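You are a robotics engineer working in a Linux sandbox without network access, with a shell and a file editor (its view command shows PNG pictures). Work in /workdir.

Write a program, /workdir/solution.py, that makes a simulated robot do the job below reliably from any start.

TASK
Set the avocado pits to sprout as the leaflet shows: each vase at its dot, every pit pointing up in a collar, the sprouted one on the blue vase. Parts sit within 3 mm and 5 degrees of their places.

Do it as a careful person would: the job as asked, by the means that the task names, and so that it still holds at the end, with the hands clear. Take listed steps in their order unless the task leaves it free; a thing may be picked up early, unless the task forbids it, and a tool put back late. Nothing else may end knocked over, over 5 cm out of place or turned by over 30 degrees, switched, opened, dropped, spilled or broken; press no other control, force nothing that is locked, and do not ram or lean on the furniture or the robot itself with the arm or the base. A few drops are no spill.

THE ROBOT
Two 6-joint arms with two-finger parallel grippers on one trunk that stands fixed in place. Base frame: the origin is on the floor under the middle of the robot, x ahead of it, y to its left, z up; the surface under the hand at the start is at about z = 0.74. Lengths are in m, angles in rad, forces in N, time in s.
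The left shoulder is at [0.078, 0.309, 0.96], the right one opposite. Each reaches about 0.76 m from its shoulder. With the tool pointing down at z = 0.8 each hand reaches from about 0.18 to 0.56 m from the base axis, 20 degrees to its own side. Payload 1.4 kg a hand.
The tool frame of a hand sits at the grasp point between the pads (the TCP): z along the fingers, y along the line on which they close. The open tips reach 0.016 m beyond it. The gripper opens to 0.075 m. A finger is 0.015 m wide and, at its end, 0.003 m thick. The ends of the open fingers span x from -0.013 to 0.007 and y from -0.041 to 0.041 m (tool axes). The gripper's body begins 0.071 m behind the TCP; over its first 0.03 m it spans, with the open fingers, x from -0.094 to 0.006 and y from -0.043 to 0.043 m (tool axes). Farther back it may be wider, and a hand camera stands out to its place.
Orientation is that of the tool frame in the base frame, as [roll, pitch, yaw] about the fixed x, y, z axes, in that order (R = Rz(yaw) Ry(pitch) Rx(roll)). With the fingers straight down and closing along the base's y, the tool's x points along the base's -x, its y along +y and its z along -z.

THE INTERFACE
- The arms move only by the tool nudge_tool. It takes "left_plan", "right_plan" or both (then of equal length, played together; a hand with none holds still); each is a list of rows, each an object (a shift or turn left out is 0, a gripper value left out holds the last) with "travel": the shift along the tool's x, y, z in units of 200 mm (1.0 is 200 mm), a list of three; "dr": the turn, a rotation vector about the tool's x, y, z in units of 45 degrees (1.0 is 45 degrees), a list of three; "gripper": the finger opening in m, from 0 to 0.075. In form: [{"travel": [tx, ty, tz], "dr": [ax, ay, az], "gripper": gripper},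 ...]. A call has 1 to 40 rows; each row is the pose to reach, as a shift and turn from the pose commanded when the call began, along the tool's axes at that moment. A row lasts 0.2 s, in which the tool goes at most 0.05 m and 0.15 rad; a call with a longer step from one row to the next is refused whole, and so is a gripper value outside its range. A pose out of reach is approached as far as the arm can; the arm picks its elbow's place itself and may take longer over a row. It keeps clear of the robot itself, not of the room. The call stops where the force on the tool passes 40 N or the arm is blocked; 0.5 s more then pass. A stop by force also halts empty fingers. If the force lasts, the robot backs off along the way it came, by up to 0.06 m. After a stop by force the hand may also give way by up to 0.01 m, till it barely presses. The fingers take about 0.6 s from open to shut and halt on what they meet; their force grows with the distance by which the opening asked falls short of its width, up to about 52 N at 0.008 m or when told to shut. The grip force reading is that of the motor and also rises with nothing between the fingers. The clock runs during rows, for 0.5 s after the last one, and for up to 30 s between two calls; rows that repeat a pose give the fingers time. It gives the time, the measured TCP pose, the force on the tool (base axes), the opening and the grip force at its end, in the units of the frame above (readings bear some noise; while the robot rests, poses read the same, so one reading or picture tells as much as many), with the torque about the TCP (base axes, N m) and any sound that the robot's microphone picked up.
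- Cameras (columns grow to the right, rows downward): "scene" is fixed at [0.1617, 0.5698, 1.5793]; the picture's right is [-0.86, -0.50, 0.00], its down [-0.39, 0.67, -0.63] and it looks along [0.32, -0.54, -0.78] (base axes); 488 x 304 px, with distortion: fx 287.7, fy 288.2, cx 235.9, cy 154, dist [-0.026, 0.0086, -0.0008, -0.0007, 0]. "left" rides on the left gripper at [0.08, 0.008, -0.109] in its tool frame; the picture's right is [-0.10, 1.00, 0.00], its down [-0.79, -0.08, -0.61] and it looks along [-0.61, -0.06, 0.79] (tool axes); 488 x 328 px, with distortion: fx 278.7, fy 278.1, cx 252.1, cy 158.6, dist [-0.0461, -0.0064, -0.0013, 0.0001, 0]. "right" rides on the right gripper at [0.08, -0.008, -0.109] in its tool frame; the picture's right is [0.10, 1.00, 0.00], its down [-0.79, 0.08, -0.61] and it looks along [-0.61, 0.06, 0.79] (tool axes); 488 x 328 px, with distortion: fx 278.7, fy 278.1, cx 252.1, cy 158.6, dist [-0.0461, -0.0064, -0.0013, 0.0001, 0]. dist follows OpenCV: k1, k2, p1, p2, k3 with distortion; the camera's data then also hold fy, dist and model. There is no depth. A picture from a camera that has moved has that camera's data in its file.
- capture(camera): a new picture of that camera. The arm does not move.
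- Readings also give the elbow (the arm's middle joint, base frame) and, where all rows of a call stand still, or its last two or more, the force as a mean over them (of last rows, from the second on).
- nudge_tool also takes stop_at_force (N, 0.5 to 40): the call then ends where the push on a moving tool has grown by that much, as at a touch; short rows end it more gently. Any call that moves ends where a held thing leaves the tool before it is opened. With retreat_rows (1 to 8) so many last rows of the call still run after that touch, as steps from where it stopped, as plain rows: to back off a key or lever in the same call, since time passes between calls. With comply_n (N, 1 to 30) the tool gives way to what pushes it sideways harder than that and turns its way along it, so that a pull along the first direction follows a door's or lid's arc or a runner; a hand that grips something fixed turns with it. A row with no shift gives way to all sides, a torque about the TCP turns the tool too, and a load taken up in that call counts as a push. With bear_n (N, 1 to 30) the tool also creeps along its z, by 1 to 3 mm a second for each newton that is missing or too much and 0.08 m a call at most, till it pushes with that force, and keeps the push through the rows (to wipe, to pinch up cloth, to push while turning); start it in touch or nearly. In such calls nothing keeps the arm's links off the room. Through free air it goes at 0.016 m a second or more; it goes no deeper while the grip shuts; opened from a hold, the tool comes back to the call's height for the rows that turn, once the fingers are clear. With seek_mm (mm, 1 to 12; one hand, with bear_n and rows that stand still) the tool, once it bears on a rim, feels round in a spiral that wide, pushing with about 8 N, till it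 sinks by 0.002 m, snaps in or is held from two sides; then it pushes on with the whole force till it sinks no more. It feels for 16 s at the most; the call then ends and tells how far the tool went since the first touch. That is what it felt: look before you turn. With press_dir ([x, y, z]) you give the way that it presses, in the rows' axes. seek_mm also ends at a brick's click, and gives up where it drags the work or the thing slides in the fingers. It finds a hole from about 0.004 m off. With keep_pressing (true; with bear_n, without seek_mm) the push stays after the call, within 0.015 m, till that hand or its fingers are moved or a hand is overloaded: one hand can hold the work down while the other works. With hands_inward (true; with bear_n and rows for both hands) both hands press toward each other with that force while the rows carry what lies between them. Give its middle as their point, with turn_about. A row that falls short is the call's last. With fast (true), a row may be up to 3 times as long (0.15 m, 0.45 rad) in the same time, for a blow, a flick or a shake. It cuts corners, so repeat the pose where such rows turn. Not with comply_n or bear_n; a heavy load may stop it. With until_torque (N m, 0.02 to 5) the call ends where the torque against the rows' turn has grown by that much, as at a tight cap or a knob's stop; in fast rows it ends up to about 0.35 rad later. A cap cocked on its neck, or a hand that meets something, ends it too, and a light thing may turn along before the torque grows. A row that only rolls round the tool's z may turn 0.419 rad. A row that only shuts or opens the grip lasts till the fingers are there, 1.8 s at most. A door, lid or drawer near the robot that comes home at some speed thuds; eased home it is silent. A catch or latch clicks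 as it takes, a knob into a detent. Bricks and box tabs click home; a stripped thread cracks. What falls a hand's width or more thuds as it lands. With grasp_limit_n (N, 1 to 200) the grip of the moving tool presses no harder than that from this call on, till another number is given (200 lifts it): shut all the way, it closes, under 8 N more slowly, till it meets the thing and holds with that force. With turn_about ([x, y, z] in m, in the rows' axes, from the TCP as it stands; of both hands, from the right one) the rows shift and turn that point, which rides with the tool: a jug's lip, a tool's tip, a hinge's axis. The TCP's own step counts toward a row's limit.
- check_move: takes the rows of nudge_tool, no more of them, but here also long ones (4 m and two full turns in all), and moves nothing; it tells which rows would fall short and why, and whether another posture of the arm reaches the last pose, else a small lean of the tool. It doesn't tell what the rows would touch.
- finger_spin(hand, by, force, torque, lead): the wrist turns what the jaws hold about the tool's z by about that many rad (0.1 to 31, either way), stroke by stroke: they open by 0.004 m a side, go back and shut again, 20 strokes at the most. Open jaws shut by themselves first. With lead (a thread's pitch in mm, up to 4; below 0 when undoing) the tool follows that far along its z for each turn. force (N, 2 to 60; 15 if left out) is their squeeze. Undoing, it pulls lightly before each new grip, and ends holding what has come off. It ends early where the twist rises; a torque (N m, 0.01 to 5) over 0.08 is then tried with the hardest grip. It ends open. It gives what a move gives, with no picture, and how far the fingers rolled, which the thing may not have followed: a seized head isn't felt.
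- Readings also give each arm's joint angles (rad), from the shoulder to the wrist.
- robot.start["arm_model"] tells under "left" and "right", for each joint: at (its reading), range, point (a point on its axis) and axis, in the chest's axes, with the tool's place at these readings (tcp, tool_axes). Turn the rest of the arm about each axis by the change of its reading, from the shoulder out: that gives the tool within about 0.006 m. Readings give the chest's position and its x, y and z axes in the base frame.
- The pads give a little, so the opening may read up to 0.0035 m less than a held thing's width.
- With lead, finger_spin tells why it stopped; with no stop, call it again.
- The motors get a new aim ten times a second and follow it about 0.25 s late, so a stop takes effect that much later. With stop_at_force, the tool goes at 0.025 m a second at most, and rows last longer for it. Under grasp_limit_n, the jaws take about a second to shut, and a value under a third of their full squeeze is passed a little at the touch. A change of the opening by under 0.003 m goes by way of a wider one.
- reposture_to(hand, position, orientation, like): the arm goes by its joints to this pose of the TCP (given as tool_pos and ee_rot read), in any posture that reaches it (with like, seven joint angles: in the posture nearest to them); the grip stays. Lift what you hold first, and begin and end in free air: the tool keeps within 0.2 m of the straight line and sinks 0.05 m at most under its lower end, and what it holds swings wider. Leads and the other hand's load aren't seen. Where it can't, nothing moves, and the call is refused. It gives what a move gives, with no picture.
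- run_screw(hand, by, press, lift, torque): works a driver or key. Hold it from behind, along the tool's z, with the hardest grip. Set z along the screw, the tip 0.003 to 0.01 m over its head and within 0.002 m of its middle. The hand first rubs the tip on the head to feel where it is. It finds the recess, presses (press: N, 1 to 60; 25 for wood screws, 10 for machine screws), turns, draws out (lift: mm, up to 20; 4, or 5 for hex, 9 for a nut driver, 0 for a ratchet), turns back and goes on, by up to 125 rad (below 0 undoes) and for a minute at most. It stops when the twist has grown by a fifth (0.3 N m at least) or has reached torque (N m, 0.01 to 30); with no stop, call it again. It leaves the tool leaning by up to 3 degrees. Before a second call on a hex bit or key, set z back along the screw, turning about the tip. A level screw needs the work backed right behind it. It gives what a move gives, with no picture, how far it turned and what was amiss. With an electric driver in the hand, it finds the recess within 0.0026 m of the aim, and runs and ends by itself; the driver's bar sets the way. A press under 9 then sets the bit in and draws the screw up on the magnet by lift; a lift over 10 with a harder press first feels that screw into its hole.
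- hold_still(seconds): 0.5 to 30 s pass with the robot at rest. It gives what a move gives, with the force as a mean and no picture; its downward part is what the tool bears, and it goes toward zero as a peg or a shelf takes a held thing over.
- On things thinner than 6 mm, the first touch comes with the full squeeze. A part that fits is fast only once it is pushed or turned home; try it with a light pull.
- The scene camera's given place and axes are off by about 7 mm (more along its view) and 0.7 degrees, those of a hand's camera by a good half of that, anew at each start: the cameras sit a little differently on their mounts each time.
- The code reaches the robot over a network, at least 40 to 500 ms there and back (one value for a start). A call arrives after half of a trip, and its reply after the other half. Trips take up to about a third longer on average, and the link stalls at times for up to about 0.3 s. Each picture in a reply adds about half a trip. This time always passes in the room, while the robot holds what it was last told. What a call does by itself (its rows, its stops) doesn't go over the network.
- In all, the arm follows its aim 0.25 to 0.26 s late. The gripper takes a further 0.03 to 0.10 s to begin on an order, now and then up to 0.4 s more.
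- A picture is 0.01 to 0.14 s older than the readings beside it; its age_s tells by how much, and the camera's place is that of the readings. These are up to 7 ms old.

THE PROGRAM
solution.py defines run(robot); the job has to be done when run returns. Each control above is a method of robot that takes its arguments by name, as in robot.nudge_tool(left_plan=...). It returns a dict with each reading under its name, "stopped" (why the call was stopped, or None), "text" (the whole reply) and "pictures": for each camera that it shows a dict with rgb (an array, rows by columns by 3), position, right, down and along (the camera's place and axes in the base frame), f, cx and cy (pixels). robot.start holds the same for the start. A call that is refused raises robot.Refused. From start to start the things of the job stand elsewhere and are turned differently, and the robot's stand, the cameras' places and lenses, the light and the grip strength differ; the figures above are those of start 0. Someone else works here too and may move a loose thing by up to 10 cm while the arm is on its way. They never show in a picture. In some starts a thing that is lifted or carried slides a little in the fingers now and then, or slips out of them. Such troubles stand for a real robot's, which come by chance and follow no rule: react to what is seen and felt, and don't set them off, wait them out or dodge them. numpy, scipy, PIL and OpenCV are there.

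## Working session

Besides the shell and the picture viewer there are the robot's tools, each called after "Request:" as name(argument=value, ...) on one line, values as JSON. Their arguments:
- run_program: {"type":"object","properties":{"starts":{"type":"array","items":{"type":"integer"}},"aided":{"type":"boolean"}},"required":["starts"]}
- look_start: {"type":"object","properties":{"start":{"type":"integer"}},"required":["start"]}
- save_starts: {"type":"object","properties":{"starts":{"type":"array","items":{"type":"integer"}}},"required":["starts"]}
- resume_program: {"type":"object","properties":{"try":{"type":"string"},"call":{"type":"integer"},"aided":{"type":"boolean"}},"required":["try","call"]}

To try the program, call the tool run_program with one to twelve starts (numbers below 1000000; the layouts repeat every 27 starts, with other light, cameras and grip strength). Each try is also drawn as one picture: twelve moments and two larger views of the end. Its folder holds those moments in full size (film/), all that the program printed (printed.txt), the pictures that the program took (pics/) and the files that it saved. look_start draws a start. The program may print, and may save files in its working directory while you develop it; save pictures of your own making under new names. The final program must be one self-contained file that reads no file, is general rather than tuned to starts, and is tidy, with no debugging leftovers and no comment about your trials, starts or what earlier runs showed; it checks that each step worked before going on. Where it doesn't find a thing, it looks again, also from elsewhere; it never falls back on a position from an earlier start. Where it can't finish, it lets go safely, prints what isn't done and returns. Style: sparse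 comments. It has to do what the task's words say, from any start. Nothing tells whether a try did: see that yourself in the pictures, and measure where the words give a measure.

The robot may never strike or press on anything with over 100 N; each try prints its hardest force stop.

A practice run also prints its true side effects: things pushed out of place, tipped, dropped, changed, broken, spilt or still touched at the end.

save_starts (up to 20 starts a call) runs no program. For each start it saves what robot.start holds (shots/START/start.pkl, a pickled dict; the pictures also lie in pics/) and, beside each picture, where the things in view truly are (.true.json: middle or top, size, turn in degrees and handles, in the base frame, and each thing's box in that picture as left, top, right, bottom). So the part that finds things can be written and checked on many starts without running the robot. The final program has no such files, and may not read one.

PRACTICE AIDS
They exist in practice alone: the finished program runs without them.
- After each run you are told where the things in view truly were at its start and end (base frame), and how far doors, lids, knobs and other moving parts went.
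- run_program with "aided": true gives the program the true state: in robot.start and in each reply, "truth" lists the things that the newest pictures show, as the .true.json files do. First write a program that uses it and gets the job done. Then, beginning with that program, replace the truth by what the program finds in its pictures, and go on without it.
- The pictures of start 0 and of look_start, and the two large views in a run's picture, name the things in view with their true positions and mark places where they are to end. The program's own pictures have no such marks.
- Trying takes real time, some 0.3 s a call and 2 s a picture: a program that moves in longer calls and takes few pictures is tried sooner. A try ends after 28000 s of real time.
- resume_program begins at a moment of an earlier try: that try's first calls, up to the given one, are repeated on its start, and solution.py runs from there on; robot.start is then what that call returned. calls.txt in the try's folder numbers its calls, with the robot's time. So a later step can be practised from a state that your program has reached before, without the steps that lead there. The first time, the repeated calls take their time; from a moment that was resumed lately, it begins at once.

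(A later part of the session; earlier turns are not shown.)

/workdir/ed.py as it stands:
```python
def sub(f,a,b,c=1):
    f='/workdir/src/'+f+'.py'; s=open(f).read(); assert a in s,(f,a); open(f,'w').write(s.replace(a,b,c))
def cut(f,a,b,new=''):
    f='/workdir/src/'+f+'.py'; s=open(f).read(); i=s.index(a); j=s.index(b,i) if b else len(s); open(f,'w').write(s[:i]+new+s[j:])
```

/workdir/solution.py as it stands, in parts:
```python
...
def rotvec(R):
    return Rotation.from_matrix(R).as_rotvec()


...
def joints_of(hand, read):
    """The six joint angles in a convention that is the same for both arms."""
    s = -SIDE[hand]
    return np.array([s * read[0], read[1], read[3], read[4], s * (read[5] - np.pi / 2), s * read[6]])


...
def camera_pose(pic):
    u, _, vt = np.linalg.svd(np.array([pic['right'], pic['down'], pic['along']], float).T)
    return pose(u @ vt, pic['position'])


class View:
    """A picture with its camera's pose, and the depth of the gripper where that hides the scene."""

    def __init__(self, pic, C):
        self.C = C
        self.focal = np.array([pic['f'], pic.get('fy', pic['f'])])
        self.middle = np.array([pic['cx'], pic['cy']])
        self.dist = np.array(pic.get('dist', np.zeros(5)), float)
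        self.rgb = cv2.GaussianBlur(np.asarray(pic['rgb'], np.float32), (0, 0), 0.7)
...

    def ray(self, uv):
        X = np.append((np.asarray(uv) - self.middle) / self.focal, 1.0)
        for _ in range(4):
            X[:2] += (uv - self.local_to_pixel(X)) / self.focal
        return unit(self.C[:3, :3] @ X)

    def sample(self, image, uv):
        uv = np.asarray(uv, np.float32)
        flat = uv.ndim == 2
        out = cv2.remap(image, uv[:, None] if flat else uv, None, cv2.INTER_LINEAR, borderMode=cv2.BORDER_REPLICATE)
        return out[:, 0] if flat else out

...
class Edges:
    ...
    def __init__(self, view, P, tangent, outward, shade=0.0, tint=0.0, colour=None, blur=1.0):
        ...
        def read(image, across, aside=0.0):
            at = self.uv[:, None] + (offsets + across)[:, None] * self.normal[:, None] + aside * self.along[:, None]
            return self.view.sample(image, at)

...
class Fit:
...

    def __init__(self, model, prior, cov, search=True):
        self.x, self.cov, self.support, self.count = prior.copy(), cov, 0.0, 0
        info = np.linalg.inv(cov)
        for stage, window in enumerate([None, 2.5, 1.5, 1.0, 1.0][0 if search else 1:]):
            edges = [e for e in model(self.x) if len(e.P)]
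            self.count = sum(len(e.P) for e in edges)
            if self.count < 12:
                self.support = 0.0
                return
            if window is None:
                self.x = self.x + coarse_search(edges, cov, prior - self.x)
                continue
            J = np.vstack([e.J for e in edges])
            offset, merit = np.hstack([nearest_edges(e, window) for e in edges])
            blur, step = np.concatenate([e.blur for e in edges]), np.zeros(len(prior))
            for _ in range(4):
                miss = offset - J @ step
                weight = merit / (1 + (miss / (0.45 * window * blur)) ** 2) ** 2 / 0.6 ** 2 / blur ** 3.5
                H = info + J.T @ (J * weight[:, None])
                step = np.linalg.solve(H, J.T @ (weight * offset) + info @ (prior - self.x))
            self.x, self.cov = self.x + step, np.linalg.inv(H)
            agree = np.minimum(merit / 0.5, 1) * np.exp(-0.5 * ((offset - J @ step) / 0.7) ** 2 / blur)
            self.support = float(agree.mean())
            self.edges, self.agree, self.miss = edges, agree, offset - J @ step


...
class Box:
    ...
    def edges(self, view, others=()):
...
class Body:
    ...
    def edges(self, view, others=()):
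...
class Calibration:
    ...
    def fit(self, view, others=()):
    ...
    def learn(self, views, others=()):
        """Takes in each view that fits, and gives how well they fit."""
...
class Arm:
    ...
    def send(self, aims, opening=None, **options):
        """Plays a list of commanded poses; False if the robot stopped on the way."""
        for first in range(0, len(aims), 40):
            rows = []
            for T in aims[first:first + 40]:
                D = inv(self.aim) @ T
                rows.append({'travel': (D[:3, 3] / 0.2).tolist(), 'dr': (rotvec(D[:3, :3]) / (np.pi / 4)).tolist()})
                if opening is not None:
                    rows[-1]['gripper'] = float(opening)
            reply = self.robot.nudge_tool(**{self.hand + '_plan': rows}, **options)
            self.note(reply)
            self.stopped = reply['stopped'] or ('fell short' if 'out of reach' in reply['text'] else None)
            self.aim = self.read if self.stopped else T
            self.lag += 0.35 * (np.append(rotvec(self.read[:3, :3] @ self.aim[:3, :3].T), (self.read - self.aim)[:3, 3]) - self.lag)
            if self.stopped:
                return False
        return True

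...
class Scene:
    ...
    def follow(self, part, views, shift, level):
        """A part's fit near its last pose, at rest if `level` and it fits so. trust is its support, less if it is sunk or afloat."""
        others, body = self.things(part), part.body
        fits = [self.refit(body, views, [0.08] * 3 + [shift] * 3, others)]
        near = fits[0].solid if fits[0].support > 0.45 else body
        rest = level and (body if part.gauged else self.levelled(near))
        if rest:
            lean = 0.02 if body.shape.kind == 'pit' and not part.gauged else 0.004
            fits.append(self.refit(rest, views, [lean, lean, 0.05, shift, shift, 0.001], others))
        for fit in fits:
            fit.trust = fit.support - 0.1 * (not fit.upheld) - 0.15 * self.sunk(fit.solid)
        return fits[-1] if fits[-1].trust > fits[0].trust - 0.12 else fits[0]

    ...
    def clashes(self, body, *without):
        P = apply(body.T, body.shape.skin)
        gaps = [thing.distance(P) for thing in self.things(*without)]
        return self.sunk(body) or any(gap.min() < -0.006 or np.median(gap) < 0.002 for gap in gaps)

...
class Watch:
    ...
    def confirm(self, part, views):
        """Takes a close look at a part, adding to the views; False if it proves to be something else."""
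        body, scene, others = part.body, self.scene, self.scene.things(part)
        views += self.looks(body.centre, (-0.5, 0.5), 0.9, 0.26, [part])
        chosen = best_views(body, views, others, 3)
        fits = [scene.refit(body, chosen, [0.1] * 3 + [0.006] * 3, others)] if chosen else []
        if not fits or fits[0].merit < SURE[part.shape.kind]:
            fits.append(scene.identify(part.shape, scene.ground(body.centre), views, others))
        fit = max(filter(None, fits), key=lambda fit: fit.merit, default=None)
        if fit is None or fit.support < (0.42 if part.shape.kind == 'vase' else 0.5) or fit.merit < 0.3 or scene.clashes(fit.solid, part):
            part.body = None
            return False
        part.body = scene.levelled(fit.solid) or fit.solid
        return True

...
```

```bash
cd /workdir; sed -n 1900,2200p solution.py; cat src/dev.py; cat main_dev.py
```

```text
        if part.sound:
            still = np.linalg.norm(part.body.centre - known.centre) < 0.006 and part.body.tilt < 0.075
            part.body, part.sound = known, still or None
        return True

    def gauge(self, part, views):
        """Measures a part from two sides, adding to the views; False if it is not there."""
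        views += self.looks(part.body.centre, (-0.7, 0.7), 0.25, 0.2, self.scene.stack_of(part))
        part.gauged, part.sound = False, None
        part.gauged = bool(views) and self.track(part, views, 0.003, level=part.shape.kind == 'vase')
        return part.gauged


# ---- The job ----

STEPS = [(name, level) for level in range(3) for name in VASES]
# For each level: how far a part goes down into what carries it, how much nearer its seat is than it looks from
# behind the load, and the tilt that passes at a first check.
ENTRY = (SOCKET_DEPTH, COLLAR_SINK, 0.012)
NEARER = (0.0003, 0.0007, 0.0)
GOOD_TILT = np.radians([8.0, 2.5, 3.0])
FAIR_TILT, CREEPING_TILT = np.radians([4.1, 2.0])
# The steps, forward and aside, by which the aim is varied while a part does not go in.
PROBES = np.array([(1, 0), (-1, 0), (0, 1), (0, -1), (2, 0), (1, 1), (1, -1), (-2, 0), (-1, 1), (-1, -1)])


class Load:
    """A part in the fingers, which let it go at `opening`.

    body is its pose in the tool's frame; grasped is that pose as of the last slip.
    """

    def __init__(self, arm, part, body, opening):
        self.arm, self.part, self.body, self.grasped, self.opening = arm, part, body, body, opening

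    def measure(self, view, others=()):
        tool, turn = self.arm.tool, 0.025 if self.part.shape.kind == 'pit' else 0.006
        body, R = self.grasped.moved(tool), tool[:3, :3]
        play = [0.02, 0.001, 0.0008] if self.part.shape.kind == 'vase' else [0.012, 0.0006, 0.0006]
        fit = fit_solid(body, [view], [turn, play[0], turn, play[1], 0.0004, play[2]], others, R)
        for spread in (1, 3, 6):
            slide = min(0.004 * spread, self.part.shape.height / 6)
            slid = fit_solid(body, [view], [turn, 0.08 * spread, turn, slide, 0.0004, slide], others, R)
            if slid.support > fit.support + 0.08:
                fit, self.grasped = slid, slid.solid.moved(inv(tool))
            if fit.support > (0.75 if self.part.shape.kind == 'pit' else 0.5):
                break
        self.body = fit.solid.moved(inv(tool))


class Job(Watch):
    load, carries, finishing = None, 0, False

    def obstacles(self, hand):
        return [solid for solid in super().obstacles(hand) if not self.load or solid is not self.load.part.body]

    def work(self):
        self.survey()
        for step in STEPS:
            self.doubt_leaning_pits()
            self.complete(step)
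        self.finishing = True
        for _ in range(3):
            self.review(self.looks(self.scene.block.centre + 0.09 * UP, (-0.4, 0.4), 0.45, 0.3, self.scene.parts))
            self.doubt_leaning_pits()
            carries = self.carries
            for step in self.undone():
                self.complete(step)
            if self.carries == carries:
                return

    def doubt_leaning_pits(self):
        """A pit that leans in its collar slowly leans further, so it is due for a new check."""
        for pit in [self.scene.seated(name, 2) for name in VASES]:
            if pit and pit.sound and pit.body.tilt > CREEPING_TILT:
                pit.sound = None

    def undone(self):
        return [step for step in STEPS if self.scene is None or not self.scene.is_done(*step)]

    def complete(self, step):
        upset = False
        for _ in range(14):
            try:
                if upset:
                    self.unload()
                    self.review(self.sweep())
                    upset = False
                waiting = [earlier for earlier in self.undone() if STEPS.index(earlier) <= STEPS.index(step)]
                if not waiting:
                    return
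                self.advance(waiting[0])
            except Trouble as trouble:
                upset = True
        if step in self.undone():
            raise Trouble('a part could not be seated')

    def advance(self, step):
        """Does one carry, or one check, toward a step."""
        scene = self.scene
        if scene.lost():
            self.search([])
        if getattr(scene.seated(*step), 'sound', False) is None:
            return self.check(scene.seated(*step), step, [])
        plan = scene.next_carry(*step)
        if plan is None:
            # What cannot be taken may have been measured badly, or be a look-alike.
            for part in [part for part in scene.candidates(*step) if part.body and not part.sound]:
                part.lose()
                self.search(self.sweep(), ghosts=[part.last_place])
            raise Trouble('no way was found to take the part')
        part, carry = plan
        direct = np.allclose(carry.landing.T, scene.seat(*step))
        self.carries += 1
        if not self.pick(part, carry):
            return
        if direct and self.seat(step):
            view = self.release()
            part.body = Body(part.shape, scene.seat(*step))
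            self.check(part, step, [view])
        else:
            self.put_down([] if direct else [carry.landing])

    def pick(self, part, carry):
        arm, grip = self.use(carry.hand), grip_for(part.shape)
        planned, hold = part.body, part.body.moved(inv(carry.pick))
        tall, opening = part.shape.kind == 'vase', carry.width + grip.before
        away = stand_off(arm.hand, carry.pick, opening, self.scene.surroundings(), tall and planned)
        self.go(arm, away, opening)
        view = arm.look()
        if not self.track(part, [view], 0.006):
            bar(arm.hand, carry.pick)
            part.lose()
            self.search([view])
            return False
        if np.linalg.norm(part.body.centre - planned.centre) > 0.008 or angle(part.body.axis, planned.axis) > 0.15:
            return False
        arrived = arm.move(shifted(aligned(hold, part.body, carry.pick), 0.003 * UP), stop_at_force=15)
        if arrived and self.track(part, [arm.look()] + [view] * tall, 0.002, expected=True):
            arm.settle(aligned(hold, part.body, carry.pick), 0.0007, stop_at_force=15)
            held = part.body.moved(inv(arm.tool))
            arm.grip(0, grasp_limit_n=grip.force)
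            if abs(arm.width - carry.width + 0.001) < 0.004:
                axis = held.axis if part.shape.kind == 'pit' else unit(held.axis * [1, 0, 1])
                middle = (held.foot + carry.height * held.axis) * [1, 0, 1]
                held = Body(part.shape, pose(upright(axis), middle - carry.height * axis))
                self.load = Load(arm, part, held, carry.width + grip.after)
                if not arm.move(shifted(arm.tool, LIFT * UP)):
                    raise Trouble('the lift was stopped')
                self.look_at_load()
                return True
            arm.grip(opening)
        arm.move(away)
        bar(arm.hand, carry.pick)
        part.lose()
        return False

    def look_at_load(self):
        load = self.load
        if load.arm.width < 0.012:
            raise Trouble('the part slipped out')
        view = load.arm.look()
        load.measure(view, self.scene.things(load.part))
        return view

    def hover(self, goal, height):
        """Brings the load over a goal; gives the tool's pose at the goal, or None if there is none."""
        load = self.load
        cost, T = set_down(load.arm.hand, load.body, load.opening, goal, self.scene.surroundings(load.part))
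        if cost == np.inf:
            return None
        self.go(load.arm, shifted(T, height * UP), held=load.body)
        return T

    def sight(self, step, T, carrier):
        """Measures the load and its carrier in one view; gives the tool's pose that joins them, and the carrier."""
        scene, load, (name, level) = self.scene, self.load, step
        view, known = self.look_at_load(), scene.carrier(*step)
        others = [thing for thing in scene.things(load.part, scene.board) if thing is not known]
        others.append(load.body.moved(load.arm.tool))
        turn = (0.003, 0.004, 0.012)[level]
        fit = fit_solid(carrier, [view], [turn, turn, 0.004, 0.0015, 0.0015, 0.001], others)
        if fit.support < 0.55 and (level or fit.count > 40):
            wide = fit_solid(known, [view], [turn + 0.006, turn + 0.006, 0.01, 0.004, 0.004, 0.004], others)
            fit = wide if wide.support > fit.support + 0.1 else fit
        if fit.support > 0.3 and (level or fit.count > 20):
            carrier = fit.solid
        elif carrier is known and fit.count > 25 and view.C[2, 3] > known.centre[2] + 0.03:
            if level != 1 or known.showing(view, others)[1] < 0.4:
                raise Trouble('the seat is not where it was')
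        return aligned(load.body, Body(load.part.shape, scene.seat(name, level, carrier)), T), carrier

    def seat(self, step):
        """Takes the load down into its seat; False if it will not go."""
        arm, (name, level) = self.load.arm, step
        if level == 2:
            self.scene.centre_collar(name)
        carrier = self.scene.carrier(*step)
        T = self.hover(Body(self.load.part.shape, self.scene.seat(*step)), ENTRY[level] + 0.018)
        if T is None:
            return False
        ahead, part = unit(np.cross(T[:3, 1], UP)), self.load.part
        for attempt in range(5):
            forward, aside = PROBES[part.misses % len(PROBES)] * (0.0013 if level else 0.002) * (attempt > 0)
            part.misses += attempt > 0
            offset = (forward - NEARER[level]) * ahead + aside * np.cross(UP, ahead)
            for height in (ENTRY[level] + 0.006, 0.004 if level else ENTRY[level] + 0.0025):
                T, carrier = self.sight(step, T, carrier)
                arm.lower(shifted(T, offset + height * UP), 0.006)
            T, carrier = self.sight(step, T, carrier)
            T = shifted(T, offset)
            left = arm.alight(T) if level else arm.lower(T, 0.003)
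            if left < 0.004:
                return True
            arm.move(shifted(T, (ENTRY[level] + 0.012) * UP))
        return False

    def put_down(self, landings):
        """Sets the load on the first of some landings, or else of the free spots, that the hand can reach."""
        load, part = self.load, self.load.part
        as_held = [tool_axes(heading, 0.5) @ load.body.axis for heading in (0, 0.7, -0.7)]
        for landing in landings + self.scene.stopovers(part) + self.scene.stopovers(part, axes=as_held):
            T = self.hover(landing, 0.025)
            if T is not None:
                self.look_at_load()
                load.arm.lower(shifted(aligned(load.body, landing, T), -0.001 * UP), 0.005)
                views = [self.release()]
                if not (self.gauge(part, views) if part.shape.kind == 'pit' else self.track(part, views, 0.006)):
                    part.lose()
                    self.search(views)
                return
        raise Trouble('there is no place to put the part down')

    def release(self):
        """Opens the fingers and draws back; gives a view from there."""
        arm, part, opening = self.load.arm, self.load.part, self.load.opening
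        part.body, part.sound, part.gauged, self.load = self.load.body.moved(arm.tool), None, False, None
        arm.grip(opening)
        arm.move(stand_off(arm.hand, arm.tool, opening, self.scene.surroundings()), stop_at_force=15)
        return arm.look()

    def check(self, part, step, views):
        """Measures how a part sits at its seat."""
        seat, level = self.scene.seat(*step), step[1]
        if not (self.gauge(part, views) if level == 2 or not views else self.track(part, views, 0.002, level == 0)):
            part.lose()
            return self.search(views)
        allowed = FAIR_TILT if self.finishing else min(GOOD_TILT[level] + 0.007 * part.refusals, FAIR_TILT)
        upright_enough = part.body.tilt < max(allowed, GOOD_TILT[level])
        part.sound = bool(upright_enough and np.linalg.norm(part.body.foot - seat[:3, 3]) < 0.007)
        part.refusals += not part.sound
        if part.sound and level == 0:
            part.body = Body(part.shape, seat)

    def unload(self):
        """Puts down what the fingers still hold, or else notes it as lost."""
        load = self.load
        if load and load.arm.grip(0) and load.arm.width > 0.012:
            self.put_down([])
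        elif load:
            load.part.body, self.load = load.body.moved(load.arm.tool), None
            load.part.lose()

    def finish(self):
        """Lets go of any load and takes the hands clear."""
        with suppress(Trouble):
            self.unload()
        if self.load:
            arm = self.load.arm
            arm.lower(shifted(arm.tool, (TABLE_Z - arm.tool[2, 3]) * UP), 0.01)
            self.release()
        if self.scene and self.busy:
            arm = self.arms[self.busy]
            try:
                self.go(arm, self.park(self.busy))
            except Trouble:
                self.rise(arm)


def run(robot):
    job = Job(robot)
    for stage in (job.work, job.finish):
        try:
            stage()
        except Exception as trouble:
            print('Stopped:', trouble)
    left = ['%s %s' % (('the', 'a collar on the', 'a pit on the')[level], name + ' vase') for name, level in job.undone()]
    print('Not in place: ' + ', '.join(left) if left else 'All three pits are set to sprout.')
import pickle,sys,time
from job import *
np.set_printoptions(precision=2,suppress=True,linewidth=200)
class Rec:
    def __init__(s,r): s.r=r; s.start=r.start; s.Refused=r.Refused; s.truth=r.start.get('truth'); s.n=0; s.clock=0; s.limit=3000
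    def capture(s,**k):
        x=s.r.capture(**k); s.truth=x.get('truth'); s.n+=1; return x
    def nudge_tool(s,**k):
        assert s.clock<s.limit,'time'
        x=s.r.nudge_tool(**k); s.clock=x['clock']; return x
    def things(s):
        j=s.job
        return j.scene and [(type(t).__name__,[n for n in SHAPES if SHAPES[n] is getattr(t,'shape',0)],(j.load.body.moved(j.load.arm.tool) if j.load and t is j.load.part.body else t).T) for t in j.scene.things()]
    def __getattr__(s,n): return getattr(s.r,n)
LOG=[]
def draw(fit,view,k=2):
    im=cv2.resize(np.clip(255*(view.pic['rgb']/255)**.7,0,255).astype(np.uint8),None,fx=k,fy=k,interpolation=cv2.INTER_CUBIC); n=0
    for e in getattr(fit,'edges',[]):
        for u in e.uv:
            if e.view is view: cv2.circle(im,(int((u[0]+.5)*k),int((u[1]+.5)*k)),1,(0,255,0) if fit.agree[n]>.5 else (255,0,255),-1)
            n+=1
    return im
def log(self,tag,fit,views):
    print('[%d]'%len(LOG),end='')
    for v in views:
        im=np.ascontiguousarray(draw(fit,v)[::-1,::-1]); cv2.putText(im,'%d %s'%(len(LOG),tag),(5,25),0,.9,(255,0,255),2); cv2.imwrite('fit%03d.jpg'%len(LOG),im[...,::-1],[cv2.IMWRITE_JPEG_QUALITY,85])
        LOG.append(dict(tag=tag,pic=v.pic,C=v.C,width=v.width,hand=v.hand,slate=v.slate,mount=self.arms[v.hand].mount,T=fit.solid.T,truth=self.robot.truth,
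                        things=[(type(t).__name__,[n for n in SHAPES if SHAPES[n] is getattr(t,'shape',0)],t.T) for t in self.scene.things()]))
Watch.log=log
WORD=dict(orange='orange',green='green',blue='blue',collar='collar',pit='plain',sprout='sprouted')
def true(job,part):
    near=job.load.body.moved(job.load.arm.tool).centre if job.load else part.body.centre
    L=sorted([t for t in job.robot.truth or [] if 'centre' in t and any(w in t['name'] for w in ('vase','collar','pit')) and 'block' not in t['name']],key=lambda t:np.linalg.norm(np.array(t['centre'])-near))
    return [(t['name'].split()[0],t['centre'],t.get('tilt')) for t in L[:2]]
Watch.true=true
class Tee:
    def __init__(s): s.f=open('full.txt','w')
    def write(s,t): s.f.write(t); s.f.flush()
    def flush(s): pass
def dev_run(robot,body):
    out=sys.stdout; sys.stdout=Tee(); job=Job(Rec(robot)); job.robot.job=job; t=time.process_time()
    try: body(job)
    except Exception:
        import traceback; traceback.print_exc(file=sys.stdout)
    finally:
        sys.stdout=out; pickle.dump((LOG,Arm.shots,getattr(job,'calibration',0)),open('log.pkl','wb')); pickle.dump(Arm.trace,open('trace.pkl','wb')); pickle.dump(job.scene,open('scene.pkl','wb'))
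        L=open('full.txt').read().split('\n'); print('cpu %.0f pics %d'%(time.process_time()-t,job.robot.n),'done',job.scene and ''.join(str(int(job.scene.is_done(*s))) for s in STEPS),'trouble',sum('TROUBLE' in l for l in L),L[-2][:60])
def restore(job,run):
    L,shots,cal=pickle.load(open(f'/workdir/runs/{run}/log.pkl','rb')); sc=job.scene=pickle.load(open(f'/workdir/runs/{run}/scene.pkl','rb')); job.calibration=cal
    for h,a in job.arms.items():
        a.errors,a.mount=cal.errors(h),cal.mounts[h]; a.slate=[l['slate'] for l in L if l['hand']==h][-1]
    for i,p in enumerate(sc.parts):
        q=sc.parts[i]=Part(p.name); q.sound,q.merit=p.sound,p.merit; q.body=p.body and Body(q.shape,p.body.T)
import sys
sys.path.insert(0,'/workdir/src')
from dev import *
def run(robot):
    def body(job):
        try: job.work()
        finally: job.finish()
    dev_run(robot,body)
```

```bash
cd /workdir; cp -r src src_bak5; grep -n "camera_pose\|\.ray(\|self.calibration\|as trouble\|self.edges, self.agree\|for stage, window" src/*.py; awk 'length>130{print FILENAME": "FNR": "length}' solution.py; grep -n -A3 "as trouble" src/job.py; grep -n "others" src/calib.py; python -m pyflakes solution.py 2>&1 | head
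```

```text
src/job.py:85:            except Trouble as trouble:
src/job.py:286:        except Exception as trouble:
src/vision.py:30:def camera_pose(pic):
src/vision.py:194:        for stage, window in enumerate([None, 2.5, 1.5, 1.0, 1.0][0 if search else 1:]):
src/vision.py:214:            self.edges, self.agree, self.miss = edges, agree, offset - J @ step
src/watch.py:115:        self.calibration, scene.board, scene.block = calibration, calibration.board, calibration.block
solution.py: 884: 132
solution.py: 1478: 133
solution.py: 1857: 138
85:            except Trouble as trouble:
86-                print('  TROUBLE', trouble)  #dbg
87-                upset = True
88-        if step in self.undone():
--
286:        except Exception as trouble:
287-            print('Stopped:', trouble)
288-    left = ['%s %s' % (('the', 'a collar on the', 'a pit on the')[level], name + ' vase') for name, level in job.undone()]
289-    print('Not in place: ' + ', '.join(left) if left else 'All three pits are set to sprout.')
71:    def fit(self, view, others=()):
83:            out = [slab.edges(view, [*slabs[k + 1:], *others]) for k, slab in enumerate(slabs)]
101:    def learn(self, views, others=()):
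105:            fit = self.fit(view, others)
python3.13: No module named pyflakes
```

```bash
cd /workdir; cat > e11.py <<'EOF'
from ed import *
cut('vision','def camera_pose(pic):','class View:')
cut('vision','    def ray(self, uv):','    def sample(self')
sub('vision',"for stage, window in enumerate([None, 2.5, 1.5, 1.0, 1.0][0 if search else 1:]):","for window in (None, 2.5, 1.5, 1.0, 1.0):")
sub('vision',"def __init__(self, model, prior, cov, search=True):","def __init__(self, model, prior, cov):")
sub('vision',"self.edges, self.agree, self.miss = edges, agree, offset - J @ step","self.edges, self.agree, self.miss = edges, agree, offset - J @ step  #dbg")
sub('watch',"        self.calibration, scene.board, scene.block = calibration, calibration.board, calibration.block","        self.calibration = calibration  #dbg\n        scene.board, scene.block = calibration.board, calibration.block")
sub('job',"            except Trouble as trouble:\n                print('  TROUBLE', trouble)  #dbg","            except Trouble:\n                print('  TROUBLE', __import__('sys').exc_info()[1])  #dbg")
sub('calib',"def fit(self, view, others=()):","def fit(self, view):")
sub('calib',"slab.edges(view, [*slabs[k + 1:], *others])","slab.edges(view, slabs[k + 1:])")
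sub('calib',"def learn(self, views, others=()):","def learn(self, views):")
sub('calib',"self.fit(view, others)","self.fit(view)")
sub('arm',"            self.lag += 0.35 * (np.append(rotvec(self.read[:3, :3] @ self.aim[:3, :3].T), (self.read - self.aim)[:3, 3]) - self.lag)",
"            lag = np.append(rotvec(self.read[:3, :3] @ self.aim[:3, :3].T), (self.read - self.aim)[:3, 3])\n            self.lag += 0.35 * (lag - self.lag)")
sub('scene','''"""A part's fit near its last pose, at rest if `level` and it fits so. trust is its support, less if it is sunk or afloat."""''',
'''"""A part's fit near its last pose, at rest if `level` and it fits so; trust is less for one sunk or afloat."""''')
sub('watch',"        if fit is None or fit.support < (0.42 if part.shape.kind == 'vase' else 0.5) or fit.merit < 0.3 or scene.clashes(fit.solid, part):",
"        least = 0.42 if part.shape.kind == 'vase' else 0.5\n        if fit is None or fit.support < least or fit.merit < 0.3 or scene.clashes(fit.solid, part):")
EOF
grep -n "search=\|, False)\|learn(\|\.force\b\|\.stopped" src/*.py | grep -v "^src/bot0\|^src/exp"; python e11.py && python build.py && python -m py_compile solution.py && grep -c "dbg" solution.py; awk 'length>130{print FILENAME": "FNR": "length}' solution.py; wc -l solution.py
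```

```text
src/arm.py:12:        self.q, self.swing, self.stopped = joints_of(hand, robot.start[hand + '_joint angles']), 0.0, None
src/arm.py:25:        self.force = np.array(reply.get(hand + '_mean force', reply[hand + '_contact_force']))
src/arm.py:51:            self.stopped = reply['stopped'] or ('fell short' if 'out of reach' in reply['text'] else None)
src/arm.py:52:            self.trace.append((self.hand, postures(self.hand, T)[0], self.q, len(rows), bool(self.stopped), options))  #dbg
src/arm.py:53:            self.aim = self.read if self.stopped else T
src/arm.py:55:            if self.stopped: print('    STOP', self.stopped[:130], self.force, self.width, reply['text'][-400:] * ('short' in self.stopped))  #dbg
src/arm.py:56:            if self.stopped:
src/arm.py:111:            print('      lower', (self.tool - T)[:3, 3] * 1e3, self.force, 'lag %.1f' % ((self.read - self.aim)[2, 3] * 1e3))  #dbg
src/arm.py:120:            print('      alight', miss * 1e3, self.force)  #dbg
src/calib.py:101:    def learn(self, views, others=()):
src/job.py:96:        if getattr(scene.seated(*step), 'sound', False) is None:
src/job.py:135:            print('    at', (arm.tool - aligned(hold, part.body, carry.pick))[:3, 3] * 1e3, arm.force)  #dbg
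src/job.py:137:            arm.grip(0, grasp_limit_n=grip.force)
src/plan.py:143:        self.ways, self.before, self.after, self.force = ways, before, after, force
src/vision.py:191:    def __init__(self, model, prior, cov, search=True):
src/watch.py:110:        supports = calibration.learn(views)
src/watch.py:138:        calibration.learn(views)
0
2177 solution.py
```

```bash
cd /workdir; cat > e12.py <<'EOF'
from ed import *
sub('arm',"self.q, self.swing, self.stopped = joints_of(hand, robot.start[hand + '_joint angles']), 0.0, None","self.q, self.swing = joints_of(hand, robot.start[hand + '_joint angles']), 0.0")
sub('arm',"reply[hand + '_contact_force']))\n","reply[hand + '_contact_force']))  #dbg\n")
sub('arm',"self.stopped","stopped",99)
sub('arm',"stopped = reply['stopped'] or ('fell short' if 'out of reach' in reply['text'] else None)","stopped = reply['stopped'] or 'out of reach' in reply['text']")
sub('arm',"stopped[:130], self.force, self.width, reply['text'][-400:] * ('short' in stopped))","str(stopped)[:130], self.force, self.width, reply['text'][-400:] * (stopped is True))")
EOF
python e12.py && python build.py && python - <<'EOF'
import ast,re,collections
s=open('/workdir/solution.py').read(); t=ast.parse(s)
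words=collections.Counter(re.findall(r'[A-Za-z_]\w*',s))
defs=set()
for n in ast.walk(t):
    if isinstance(n,(ast.FunctionDef,ast.ClassDef)): defs.add(n.name)
    if isinstance(n,ast.Name) and isinstance(n.ctx,ast.Store): defs.add(n.id)
    if isinstance(n,ast.Attribute) and isinstance(n.ctx,ast.Store): defs.add(n.attr)
    if isinstance(n,ast.arg): defs.add(n.arg)
print([d for d in defs if words[d]==1])
loads={n.attr for n in ast.walk(t) if isinstance(n,ast.Attribute) and isinstance(n.ctx,ast.Load)}
print({n.attr for n in ast.walk(t) if isinstance(n,ast.Attribute) and isinstance(n.ctx,ast.Store)}-loads)
for f in ast.walk(t):
    if isinstance(f,ast.FunctionDef):
        st={n.id for n in ast.walk(f) if isinstance(n,ast.Name) and isinstance(n.ctx,ast.Store)}|{a.arg for a in f.args.args}
        ld={n.id for n in ast.walk(f) if isinstance(n,ast.Name) and isinstance(n.ctx,ast.Load)}
        u=st-ld-{'_','self'}
        if u: print(f.name,u)
import builtins
top={n.id for n in ast.walk(t) if isinstance(n,ast.Name) and isinstance(n.ctx,ast.Store)}|defs|{a.asname or a.name for n in ast.walk(t) if isinstance(n,(ast.Import,ast.ImportFrom)) for a in n.names}
print('undefined',{n.id for n in ast.walk(t) if isinstance(n,ast.Name)}-top-set(dir(builtins)))
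EOF
sed -n '/def send/,/def travel/p' solution.py
```

```text
[]
set()
outline {'eye'}
undefined {'trouble'}
    def send(self, aims, opening=None, **options):
        """Plays a list of commanded poses; False if the robot stopped on the way."""
        for first in range(0, len(aims), 40):
            rows = []
            for T in aims[first:first + 40]:
                D = inv(self.aim) @ T
                rows.append({'travel': (D[:3, 3] / 0.2).tolist(), 'dr': (rotvec(D[:3, :3]) / (np.pi / 4)).tolist()})
                if opening is not None:
                    rows[-1]['gripper'] = float(opening)
            reply = self.robot.nudge_tool(**{self.hand + '_plan': rows}, **options)
            self.note(reply)
            stopped = reply['stopped'] or 'out of reach' in reply['text']
            self.aim = self.read if stopped else T
            lag = np.append(rotvec(self.read[:3, :3] @ self.aim[:3, :3].T), (self.read - self.aim)[:3, 3])
            self.lag += 0.35 * (lag - self.lag)
            if stopped:
                return False
        return True

    def travel(self, poses, opening=None, pace=1.0):
```

Request:
run_program(starts=[1000,1001,1002,1003,1004,1005,1006,1007,1008,1009,1010,1011])

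```text
start 1000: the program ran to its end; ended at 745 s after 384 calls; force stops 0; side effects: none; picture: runs/038_start1000/film.png
truly, at the start (base frame, m): stone vase block middle [0.539, 0.061, 0.767], turned -91.0 degrees; orange sprouting vase middle [0.548, 0.346, 0.787], turned -116.0 degrees; white pit collar middle [0.383, 0.157, 0.765], turned -3.0 degrees; plain avocado pit middle [0.426, -0.148, 0.781], turned -91.0 degrees; green sprouting vase middle [0.378, 0.271, 0.797], turned -34.0 degrees; white pit collar middle [0.446, 0.038, 0.765], turned -120.0 degrees; plain avocado pit middle [0.505, -0.214, 0.781], turned -91.0 degrees; blue sprouting vase middle [0.636, 0.34, 0.807], turned 8.0 degrees; white pit collar middle [0.34, -0.048, 0.754], turned 128.0 degrees; sprouted avocado pit middle [0.587, -0.15, 0.801], turned -91.0 degrees; short slate board middle [0.509, 0.061, 0.751], turned -91.0 degrees
truly, at the end (base frame, m): stone vase block middle [0.539, 0.061, 0.767], turned -91.0 degrees; orange sprouting vase middle [0.54, 0.156, 0.799], turned -134.0 degrees; white pit collar middle [0.54, 0.06, 0.857], turned -16.0 degrees; plain avocado pit middle [0.541, 0.157, 0.858], turned -63.0 degrees; green sprouting vase middle [0.539, 0.06, 0.809], turned -58.0 degrees; white pit collar middle [0.541, 0.157, 0.837], turned -106.0 degrees; plain avocado pit middle [0.54, 0.06, 0.878], turned -66.0 degrees; blue sprouting vase middle [0.537, -0.034, 0.819], turned -16.0 degrees; white pit collar middle [0.537, -0.034, 0.877], turned 135.0 degrees; sprouted avocado pit middle [0.538, -0.034, 0.919], turned -82.0 degrees; red tape gun middle [0.374, 0.719, 0.769], turned 10.0 degrees
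All three pits are set to sprout.

start 1001: the program ran to its end; ended at 752 s after 420 calls; force stops 0; side effects: none; picture: runs/038_start1001/film.png
truly, at the start (base frame, m): stone vase block middle [0.557, 0.124, 0.767], turned 97.0 degrees; orange sprouting vase middle [0.496, 0.314, 0.787], turned 180.0 degrees; white pit collar middle [0.352, 0.095, 0.754], turned -40.0 degrees; plain avocado pit middle [0.438, -0.169, 0.781], turned -90.0 degrees; green sprouting vase middle [0.391, 0.24, 0.797], turned 26.0 degrees; white pit collar middle [0.448, 0.048, 0.765], turned 30.0 degrees; plain avocado pit middle [0.518, -0.235, 0.781], turned -90.0 degrees; blue sprouting vase middle [0.608, 0.363, 0.807], turned 170.0 degrees; white pit collar middle [0.335, -0.013, 0.753], turned 105.0 degrees; sprouted avocado pit middle [0.598, -0.17, 0.801], turned -90.0 degrees; short slate board middle [0.518, 0.04, 0.751], turned -90.0 degrees
truly, at the end (base frame, m): stone vase block middle [0.557, 0.124, 0.767], turned 97.0 degrees; orange sprouting vase middle [0.569, 0.03, 0.799], turned 153.0 degrees; white pit collar middle [0.544, 0.219, 0.877], turned -39.0 degrees; plain avocado pit middle [0.569, 0.03, 0.858], turned -65.0 degrees; green sprouting vase middle [0.557, 0.125, 0.809], turned 19.0 degrees; white pit collar middle [0.569, 0.03, 0.837], turned 33.0 degrees; plain avocado pit middle [0.558, 0.125, 0.878], turned -124.0 degrees; blue sprouting vase middle [0.545, 0.218, 0.819], turned 151.0 degrees; white pit collar middle [0.558, 0.125, 0.857], turned 127.0 degrees; sprouted avocado pit middle [0.543, 0.219, 0.919], turned -81.0 degrees; red tape gun middle [0.374, 0.719, 0.769], turned 10.0 degrees
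All three pits are set to sprout.

start 1002: the program ran to its end; ended at 677 s after 366 calls; force stops 0; side effects: none; picture: runs/038_start1002/film.png
truly, at the start (base frame, m): stone vase block middle [0.591, 0.084, 0.767], turned -101.0 degrees; orange sprouting vase middle [0.482, 0.449, 0.764], turned 7.0 degrees; white pit collar middle [0.384, 0.161, 0.765], turned 50.0 degrees; plain avocado pit middle [0.445, -0.16, 0.781], turned -90.0 degrees; green sprouting vase middle [0.501, 0.312, 0.797], turned 55.0 degrees; white pit collar middle [0.471, 0.043, 0.765], turned 169.0 degrees; plain avocado pit middle [0.525, -0.225, 0.781], turned -90.0 degrees; blue sprouting vase middle [0.757, 0.346, 0.764], turned -91.0 degrees; white pit collar middle [0.437, -0.078, 0.765], turned -143.0 degrees; sprouted avocado pit middle [0.606, -0.16, 0.801], turned -90.0 degrees; short slate board middle [0.525, 0.05, 0.751], turned -90.0 degrees
truly, at the end (base frame, m): stone vase block middle [0.591, 0.084, 0.767], turned -101.0 degrees; orange sprouting vase middle [0.609, 0.178, 0.799], turned -168.0 degrees; white pit collar middle [0.573, -0.01, 0.877], turned 19.0 degrees; plain avocado pit middle [0.608, 0.178, 0.858], turned -94.0 degrees; green sprouting vase middle [0.592, 0.084, 0.809], turned 34.0 degrees; white pit collar middle [0.608, 0.178, 0.837], turned -173.0 degrees; plain avocado pit middle [0.593, 0.085, 0.878], turned -65.0 degrees; blue sprouting vase middle [0.573, -0.009, 0.819], turned -126.0 degrees; white pit collar middle [0.593, 0.085, 0.857], turned -123.0 degrees; sprouted avocado pit middle [0.574, -0.01, 0.919], turned -71.0 degrees
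All three pits are set to sprout.

start 1003: the program ran to its end; ended at 828 s after 469 calls; force stops 0; side effects: none; picture: runs/038_start1003/film.png
truly, at the start (base frame, m): stone vase block middle [0.62, 0.035, 0.767], turned -86.0 degrees; orange sprouting vase middle [0.505, 0.344, 0.787], turned 65.0 degrees; white pit collar middle [0.438, 0.126, 0.765], turned -102.0 degrees; plain avocado pit middle [0.445, -0.16, 0.781], turned -90.0 degrees; green sprouting vase middle [0.336, 0.211, 0.785], turned 151.0 degrees; white pit collar middle [0.379, 0.013, 0.765], turned 20.0 degrees; plain avocado pit middle [0.526, -0.225, 0.781], turned -90.0 degrees; blue sprouting vase middle [0.6, 0.281, 0.807], turned 94.0 degrees; white pit collar middle [0.471, -0.085, 0.765], turned -132.0 degrees; sprouted avocado pit middle [0.606, -0.16, 0.801], turned -90.0 degrees; short slate board middle [0.525, 0.05, 0.751], turned -90.0 degrees
truly, at the end (base frame, m): stone vase block middle [0.62, 0.035, 0.767], turned -86.0 degrees; orange sprouting vase middle [0.614, 0.129, 0.799], turned 37.0 degrees; white pit collar middle [0.625, -0.061, 0.877], turned -128.0 degrees; plain avocado pit middle [0.613, 0.128, 0.858], turned -84.0 degrees; green sprouting vase middle [0.621, 0.036, 0.809], turned 123.0 degrees; white pit collar middle [0.613, 0.128, 0.837], turned 43.0 degrees; plain avocado pit middle [0.621, 0.037, 0.878], turned -70.0 degrees; blue sprouting vase middle [0.626, -0.06, 0.819], turned 76.0 degrees; white pit collar middle [0.621, 0.037, 0.857], turned -116.0 degrees; sprouted avocado pit middle [0.626, -0.06, 0.919], turned -77.0 degrees
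All three pits are set to sprout.

start 1004: the program ran to its end; ended at 768 s after 412 calls; force stops 0; side effects: none; picture: runs/038_start1004/film.png
truly, at the start (base frame, m): stone vase block middle [0.605, -0.05, 0.767], turned -90.0 degrees; orange sprouting vase middle [0.538, 0.236, 0.787], turned 103.0 degrees; white pit collar middle [0.401, 0.061, 0.753], turned 12.0 degrees; plain avocado pit middle [0.495, -0.26, 0.781], turned -90.0 degrees; green sprouting vase middle [0.452, 0.182, 0.797], turned 94.0 degrees; white pit collar middle [0.429, -0.063, 0.765], turned 129.0 degrees; plain avocado pit middle [0.575, -0.325, 0.781], turned -90.0 degrees; blue sprouting vase middle [0.658, 0.243, 0.807], turned 6.0 degrees; white pit collar middle [0.409, -0.17, 0.759], turned -23.0 degrees; sprouted avocado pit middle [0.656, -0.26, 0.801], turned -90.0 degrees; red tape gun middle [0.424, 0.619, 0.769], turned 10.0 degrees; brown carton right bottom flap middle [0.265, 0.79, 0.744], turned to -0.0 degrees (shut 90.0, open 0.0); brown carton right wall middle [0.35, 0.79, 0.744], turned to 2.0 degrees (shut 90.0, open 0.0)
truly, at the end (base frame, m): stone vase block middle [0.605, -0.05, 0.767], turned -90.0 degrees; orange sprouting vase middle [0.605, 0.045, 0.799], turned 109.0 degrees; white pit collar middle [0.606, -0.049, 0.857], turned 17.0 degrees; plain avocado pit middle [0.606, -0.049, 0.878], turned -74.0 degrees; green sprouting vase middle [0.605, -0.049, 0.809], turned 68.0 degrees; white pit collar middle [0.605, 0.045, 0.837], turned 145.0 degrees; plain avocado pit middle [0.605, 0.045, 0.858], turned -72.0 degrees; blue sprouting vase middle [0.605, -0.145, 0.819], turned -10.0 degrees; white pit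 collar middle [0.605, -0.144, 0.877], turned -121.0 degrees; sprouted avocado pit middle [0.605, -0.144, 0.919], turned -67.0 degrees
truly, parts that move: brown carton right bottom flap turns from 90 (shut) to 0 (open) degrees: -0 at the start, -0 to -0 on the way, -0 at the end; brown carton right wall turns from 90 (shut) to 0 (open) degrees: 2 at the start, 2 to 2 on the way, 2 at the end
All three pits are set to sprout.

start 1005: the program ran to its end; ended at 683 s after 372 calls; force stops 0; side effects: none; picture: runs/038_start1005/film.png
truly, at the start (base frame, m): stone vase block middle [0.555, 0.044, 0.767], turned -90.0 degrees; orange sprouting vase middle [0.513, 0.41, 0.775], turned 89.0 degrees; white pit collar middle [0.359, 0.22, 0.758], turned 130.0 degrees; plain avocado pit middle [0.444, -0.165, 0.781], turned -91.0 degrees; green sprouting vase middle [0.441, 0.24, 0.797], turned -90.0 degrees; white pit collar middle [0.386, 0.048, 0.765], turned -172.0 degrees; plain avocado pit middle [0.523, -0.231, 0.781], turned -91.0 degrees; blue sprouting vase middle [0.592, 0.463, 0.764], turned -177.0 degrees; white pit collar middle [0.462, -0.05, 0.765], turned -126.0 degrees; sprouted avocado pit middle [0.604, -0.166, 0.801], turned -91.0 degrees; red tape gun middle [0.374, 0.719, 0.769], turned 10.0 degrees
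truly, at the end (base frame, m): stone vase block middle [0.555, 0.044, 0.767], turned -90.0 degrees; orange sprouting vase middle [0.555, 0.14, 0.799], turned 52.0 degrees; white pit collar middle [0.556, -0.049, 0.877], turned 123.0 degrees; plain avocado pit middle [0.556, 0.14, 0.858], turned -59.0 degrees; green sprouting vase middle [0.556, 0.044, 0.809], turned -108.0 degrees; white pit collar middle [0.556, 0.14, 0.837], turned -150.0 degrees; plain avocado pit middle [0.556, 0.044, 0.878], turned -65.0 degrees; blue sprouting vase middle [0.555, -0.05, 0.819], turned 33.0 degrees; white pit collar middle [0.556, 0.044, 0.857], turned -120.0 degrees; sprouted avocado pit middle [0.556, -0.049, 0.919], turned -73.0 degrees
truly, parts that move: brown carton right top flap turns from 90 (shut) to 0 (open) degrees: -0 at the start, -0 to -0 on the way, -0 at the end; brown carton right wall turns from 90 (shut) to 0 (open) degrees: 2 at the start, 2 to 2 on the way, 2 at the end
All three pits are set to sprout.

start 1006: the program ran to its end; ended at 711 s after 387 calls; force stops 0; side effects: none; picture: runs/038_start1006/film.png
truly, at the start (base frame, m): stone vase block middle [0.546, 0.033, 0.767], turned 88.0 degrees; orange sprouting vase middle [0.51, 0.293, 0.787], turned 127.0 degrees; white pit collar middle [0.378, 0.118, 0.765], turned -38.0 degrees; plain avocado pit middle [0.446, -0.21, 0.781], turned -90.0 degrees; green sprouting vase middle [0.423, 0.226, 0.797], turned -46.0 degrees; white pit collar middle [0.38, 0.028, 0.765], turned 58.0 degrees; plain avocado pit middle [0.526, -0.275, 0.781], turned -90.0 degrees; blue sprouting vase middle [0.647, 0.409, 0.763], turned 179.0 degrees; white pit collar middle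 [0.335, -0.071, 0.753], turned -168.0 degrees; sprouted avocado pit middle [0.606, -0.21, 0.801], turned -90.0 degrees; red tape gun middle [0.374, 0.669, 0.769], turned 10.0 degrees
truly, at the end (base frame, m): stone vase block middle [0.546, 0.033, 0.767], turned 88.0 degrees; orange sprouting vase middle [0.543, -0.061, 0.799], turned 105.0 degrees; white pit collar middle [0.547, 0.128, 0.877], turned -26.0 degrees; plain avocado pit middle [0.544, -0.06, 0.858], turned -76.0 degrees; green sprouting vase middle [0.545, 0.034, 0.809], turned -63.0 degrees; white pit collar middle [0.543, -0.06, 0.837], turned 63.0 degrees; plain avocado pit middle [0.546, 0.034, 0.878], turned -55.0 degrees; blue sprouting vase middle [0.548, 0.128, 0.819], turned 159.0 degrees; white pit collar middle [0.545, 0.034, 0.857], turned -145.0 degrees; sprouted avocado pit middle [0.547, 0.127, 0.919], turned -56.0 degrees; red tape gun middle [0.374, 0.669, 0.769], turned 10.0 degrees
All three pits are set to sprout.

start 1007: the program ran to its end; ended at 667 s after 376 calls; force stops 0; side effects: none; picture: runs/038_start1007/film.png
truly, at the start (base frame, m): stone vase block middle [0.583, 0.16, 0.767], turned 95.0 degrees; orange sprouting vase middle [0.5, 0.418, 0.787], turned 92.0 degrees; white pit collar middle [0.36, 0.259, 0.759], turned 76.0 degrees; plain avocado pit middle [0.445, -0.11, 0.781], turned -90.0 degrees; green sprouting vase middle [0.44, 0.295, 0.797], turned -90.0 degrees; white pit collar middle [0.354, 0.14, 0.759], turned 151.0 degrees; plain avocado pit middle [0.525, -0.175, 0.781], turned -90.0 degrees; blue sprouting vase middle [0.622, 0.521, 0.764], turned 5.0 degrees; white pit collar middle [0.459, -0.001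, 0.765], turned 141.0 degrees; sprouted avocado pit middle [0.606, -0.11, 0.801], turned -90.0 degrees; short slate board middle [0.525, 0.1, 0.751], turned -90.0 degrees
truly, at the end (base frame, m): stone vase block middle [0.583, 0.16, 0.767], turned 95.0 degrees; orange sprouting vase middle [0.59, 0.065, 0.799], turned 48.0 degrees; white pit collar middle [0.583, 0.161, 0.857], turned -53.0 degrees; plain avocado pit middle [0.591, 0.065, 0.858], turned -62.0 degrees; green sprouting vase middle [0.584, 0.16, 0.809], turned -105.0 degrees; white pit collar middle [0.576, 0.256, 0.877], turned 60.0 degrees; plain avocado pit middle [0.583, 0.161, 0.878], turned -55.0 degrees; blue sprouting vase middle [0.575, 0.255, 0.819], turned -150.0 degrees; white pit collar middle [0.591, 0.066, 0.837], turned 157.0 degrees; sprouted avocado pit middle [0.575, 0.256, 0.919], turned -12.0 degrees; red tape gun middle [0.374, 0.769, 0.769], turned 10.0 degrees
All three pits are set to sprout.

start 1008: the program ran to its end; ended at 836 s after 483 calls; force stops 0; side effects: none; picture: runs/038_start1008/film.png
truly, at the start (base frame, m): stone vase block middle [0.566, -0.029, 0.767], turned -66.0 degrees; orange sprouting vase middle [0.491, 0.271, 0.787], turned -122.0 degrees; white pit collar middle [0.334, 0.027, 0.753], turned 126.0 degrees; plain avocado pit middle [0.428, -0.208, 0.781], turned -92.0 degrees; green sprouting vase middle [0.405, 0.216, 0.797], turned 99.0 degrees; white pit collar middle [0.424, 0.003, 0.765], turned -92.0 degrees; plain avocado pit middle [0.506, -0.275, 0.781], turned -92.0 degrees; blue sprouting vase middle [0.626, 0.232, 0.807], turned 142.0 degrees; white pit collar middle [0.369, -0.118, 0.765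], turned 27.0 degrees; sprouted avocado pit middle [0.589, -0.212, 0.801], turned -92.0 degrees; red tape gun middle [0.374, 0.669, 0.769], turned 10.0 degrees
truly, at the end (base frame, m): stone vase block middle [0.566, -0.029, 0.767], turned -66.0 degrees; orange sprouting vase middle [0.527, 0.058, 0.799], turned -137.0 degrees; white pit collar middle [0.606, -0.117, 0.877], turned 104.0 degrees; plain avocado pit middle [0.567, -0.03, 0.878], turned -49.0 degrees; green sprouting vase middle [0.567, -0.029, 0.809], turned 69.0 degrees; white pit collar middle [0.528, 0.058, 0.837], turned -91.0 degrees; plain avocado pit middle [0.528, 0.058, 0.858], turned -79.0 degrees; blue sprouting vase middle [0.605, -0.116, 0.819], turned 109.0 degrees; white pit collar middle [0.567, -0.03, 0.857], turned 44.0 degrees; sprouted avocado pit middle [0.606, -0.117, 0.919], turned -86.0 degrees
All three pits are set to sprout.

start 1009: the program ran to its end; ended at 861 s after 439 calls; force stops 0; side effects: none; picture: runs/038_start1009/film.png
truly, at the start (base frame, m): stone vase block middle [0.625, 0.095, 0.767], turned -85.0 degrees; orange sprouting vase middle [0.525, 0.32, 0.787], turned -90.0 degrees; white pit collar middle [0.461, 0.088, 0.765], turned -171.0 degrees; plain avocado pit middle [0.445, -0.16, 0.781], turned -90.0 degrees; green sprouting vase middle [0.481, 0.251, 0.797], turned -166.0 degrees; white pit collar middle [0.356, 0.041, 0.759], turned 23.0 degrees; plain avocado pit middle [0.526, -0.225, 0.781], turned -90.0 degrees; blue sprouting vase middle [0.653, 0.354, 0.807], turned 103.0 degrees; white pit collar middle [0.45, -0.089, 0.765], turned -80.0 degrees; sprouted avocado pit middle [0.606, -0.16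, 0.801], turned -90.0 degrees; red tape gun middle [0.374, 0.719, 0.769], turned 10.0 degrees
truly, at the end (base frame, m): stone vase block middle [0.625, 0.095, 0.767], turned -85.0 degrees; orange sprouting vase middle [0.618, 0.189, 0.799], turned -57.0 degrees; white pit collar middle [0.619, 0.189, 0.837], turned -145.0 degrees; plain avocado pit middle [0.619, 0.189, 0.858], turned -10.0 degrees; green sprouting vase middle [0.626, 0.095, 0.809], turned -177.0 degrees; white pit collar middle [0.632, 0.002, 0.877], turned -117.0 degrees; plain avocado pit middle [0.626, 0.095, 0.878], turned -83.0 degrees; blue sprouting vase middle [0.633, 0.002, 0.819], turned 81.0 degrees; white pit collar middle [0.626, 0.095, 0.857], turned -61.0 degrees; sprouted avocado pit middle [0.633, 0.002, 0.919], turned -73.0 degrees; red tape gun middle [0.374, 0.719, 0.769], turned 10.0 degrees
All three pits are set to sprout.

start 1010: the program ran to its end; ended at 605 s after 329 calls; force stops 0; side effects: none; picture: runs/038_start1010/film.png
truly, at the start (base frame, m): stone vase block middle [0.543, 0.122, 0.767], turned -95.0 degrees; orange sprouting vase middle [0.486, 0.352, 0.787], turned 172.0 degrees; white pit collar middle [0.374, 0.179, 0.765], turned 88.0 degrees; plain avocado pit middle [0.423, -0.163, 0.781], turned -92.0 degrees; green sprouting vase middle [0.373, 0.293, 0.797], turned 10.0 degrees; white pit collar middle [0.338, 0.016, 0.754], turned 136.0 degrees; plain avocado pit middle [0.501, -0.231, 0.781], turned -92.0 degrees; blue sprouting vase middle [0.557, 0.4, 0.795], turned 108.0 degrees; white pit collar middle [0.424, -0.003, 0.765], turned 69.0 degrees; sprouted avocado pit middle [0.583, -0.168, 0.801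], turned -92.0 degrees; short slate board middle [0.508, 0.044, 0.751], turned -91.0 degrees
truly, at the end (base frame, m): stone vase block middle [0.543, 0.122, 0.767], turned -95.0 degrees; orange sprouting vase middle [0.55, 0.216, 0.799], turned 163.0 degrees; white pit collar middle [0.543, 0.121, 0.857], turned 86.0 degrees; plain avocado pit middle [0.551, 0.216, 0.858], turned -53.0 degrees; green sprouting vase middle [0.542, 0.122, 0.809], turned -12.0 degrees; white pit collar middle [0.535, 0.025, 0.877], turned 126.0 degrees; plain avocado pit middle [0.543, 0.121, 0.878], turned -59.0 degrees; blue sprouting vase middle [0.534, 0.026, 0.819], turned 71.0 degrees; white pit collar middle [0.551, 0.216, 0.837], turned 100.0 degrees; sprouted avocado pit middle [0.536, 0.025, 0.919], turned -69.0 degrees; red tape gun middle [0.374, 0.719, 0.769], turned 10.0 degrees
All three pits are set to sprout.

start 1011: the program ran to its end; ended at 768 s after 372 calls; force stops 0; side effects: none; picture: runs/038_start1011/film.png
truly, at the start (base frame, m): stone vase block middle [0.578, 0.115, 0.767], turned -106.0 degrees; orange sprouting vase middle [0.509, 0.348, 0.787], turned 160.0 degrees; white pit collar middle [0.397, 0.202, 0.765], turned 47.0 degrees; plain avocado pit middle [0.445, -0.16, 0.781], turned -90.0 degrees; green sprouting vase middle [0.382, 0.293, 0.797], turned 135.0 degrees; white pit collar middle [0.403, 0.078, 0.765], turned -139.0 degrees; plain avocado pit middle [0.525, -0.225, 0.781], turned -90.0 degrees; blue sprouting vase middle [0.589, 0.368, 0.807], turned -44.0 degrees; white pit collar middle [0.343, -0.076, 0.753], turned -11.0 degrees; sprouted avocado pit middle [0.606, -0.16, 0.801],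 turned -90.0 degrees; short slate board middle [0.525, 0.05, 0.751], turned -90.0 degrees
truly, at the end (base frame, m): stone vase block middle [0.578, 0.115, 0.767], turned -106.0 degrees; orange sprouting vase middle [0.603, 0.206, 0.799], turned 151.0 degrees; white pit collar middle [0.552, 0.025, 0.877], turned 19.0 degrees; plain avocado pit middle [0.603, 0.205, 0.858], turned -46.0 degrees; green sprouting vase middle [0.577, 0.115, 0.809], turned 111.0 degrees; white pit collar middle [0.603, 0.205, 0.837], turned -118.0 degrees; plain avocado pit middle [0.579, 0.116, 0.878], turned -62.0 degrees; blue sprouting vase middle [0.552, 0.024, 0.819], turned -84.0 degrees; white pit collar middle [0.579, 0.116, 0.857], turned 7.0 degrees; sprouted avocado pit middle [0.553, 0.025, 0.919], turned -68.0 degrees
All three pits are set to sprout.
```

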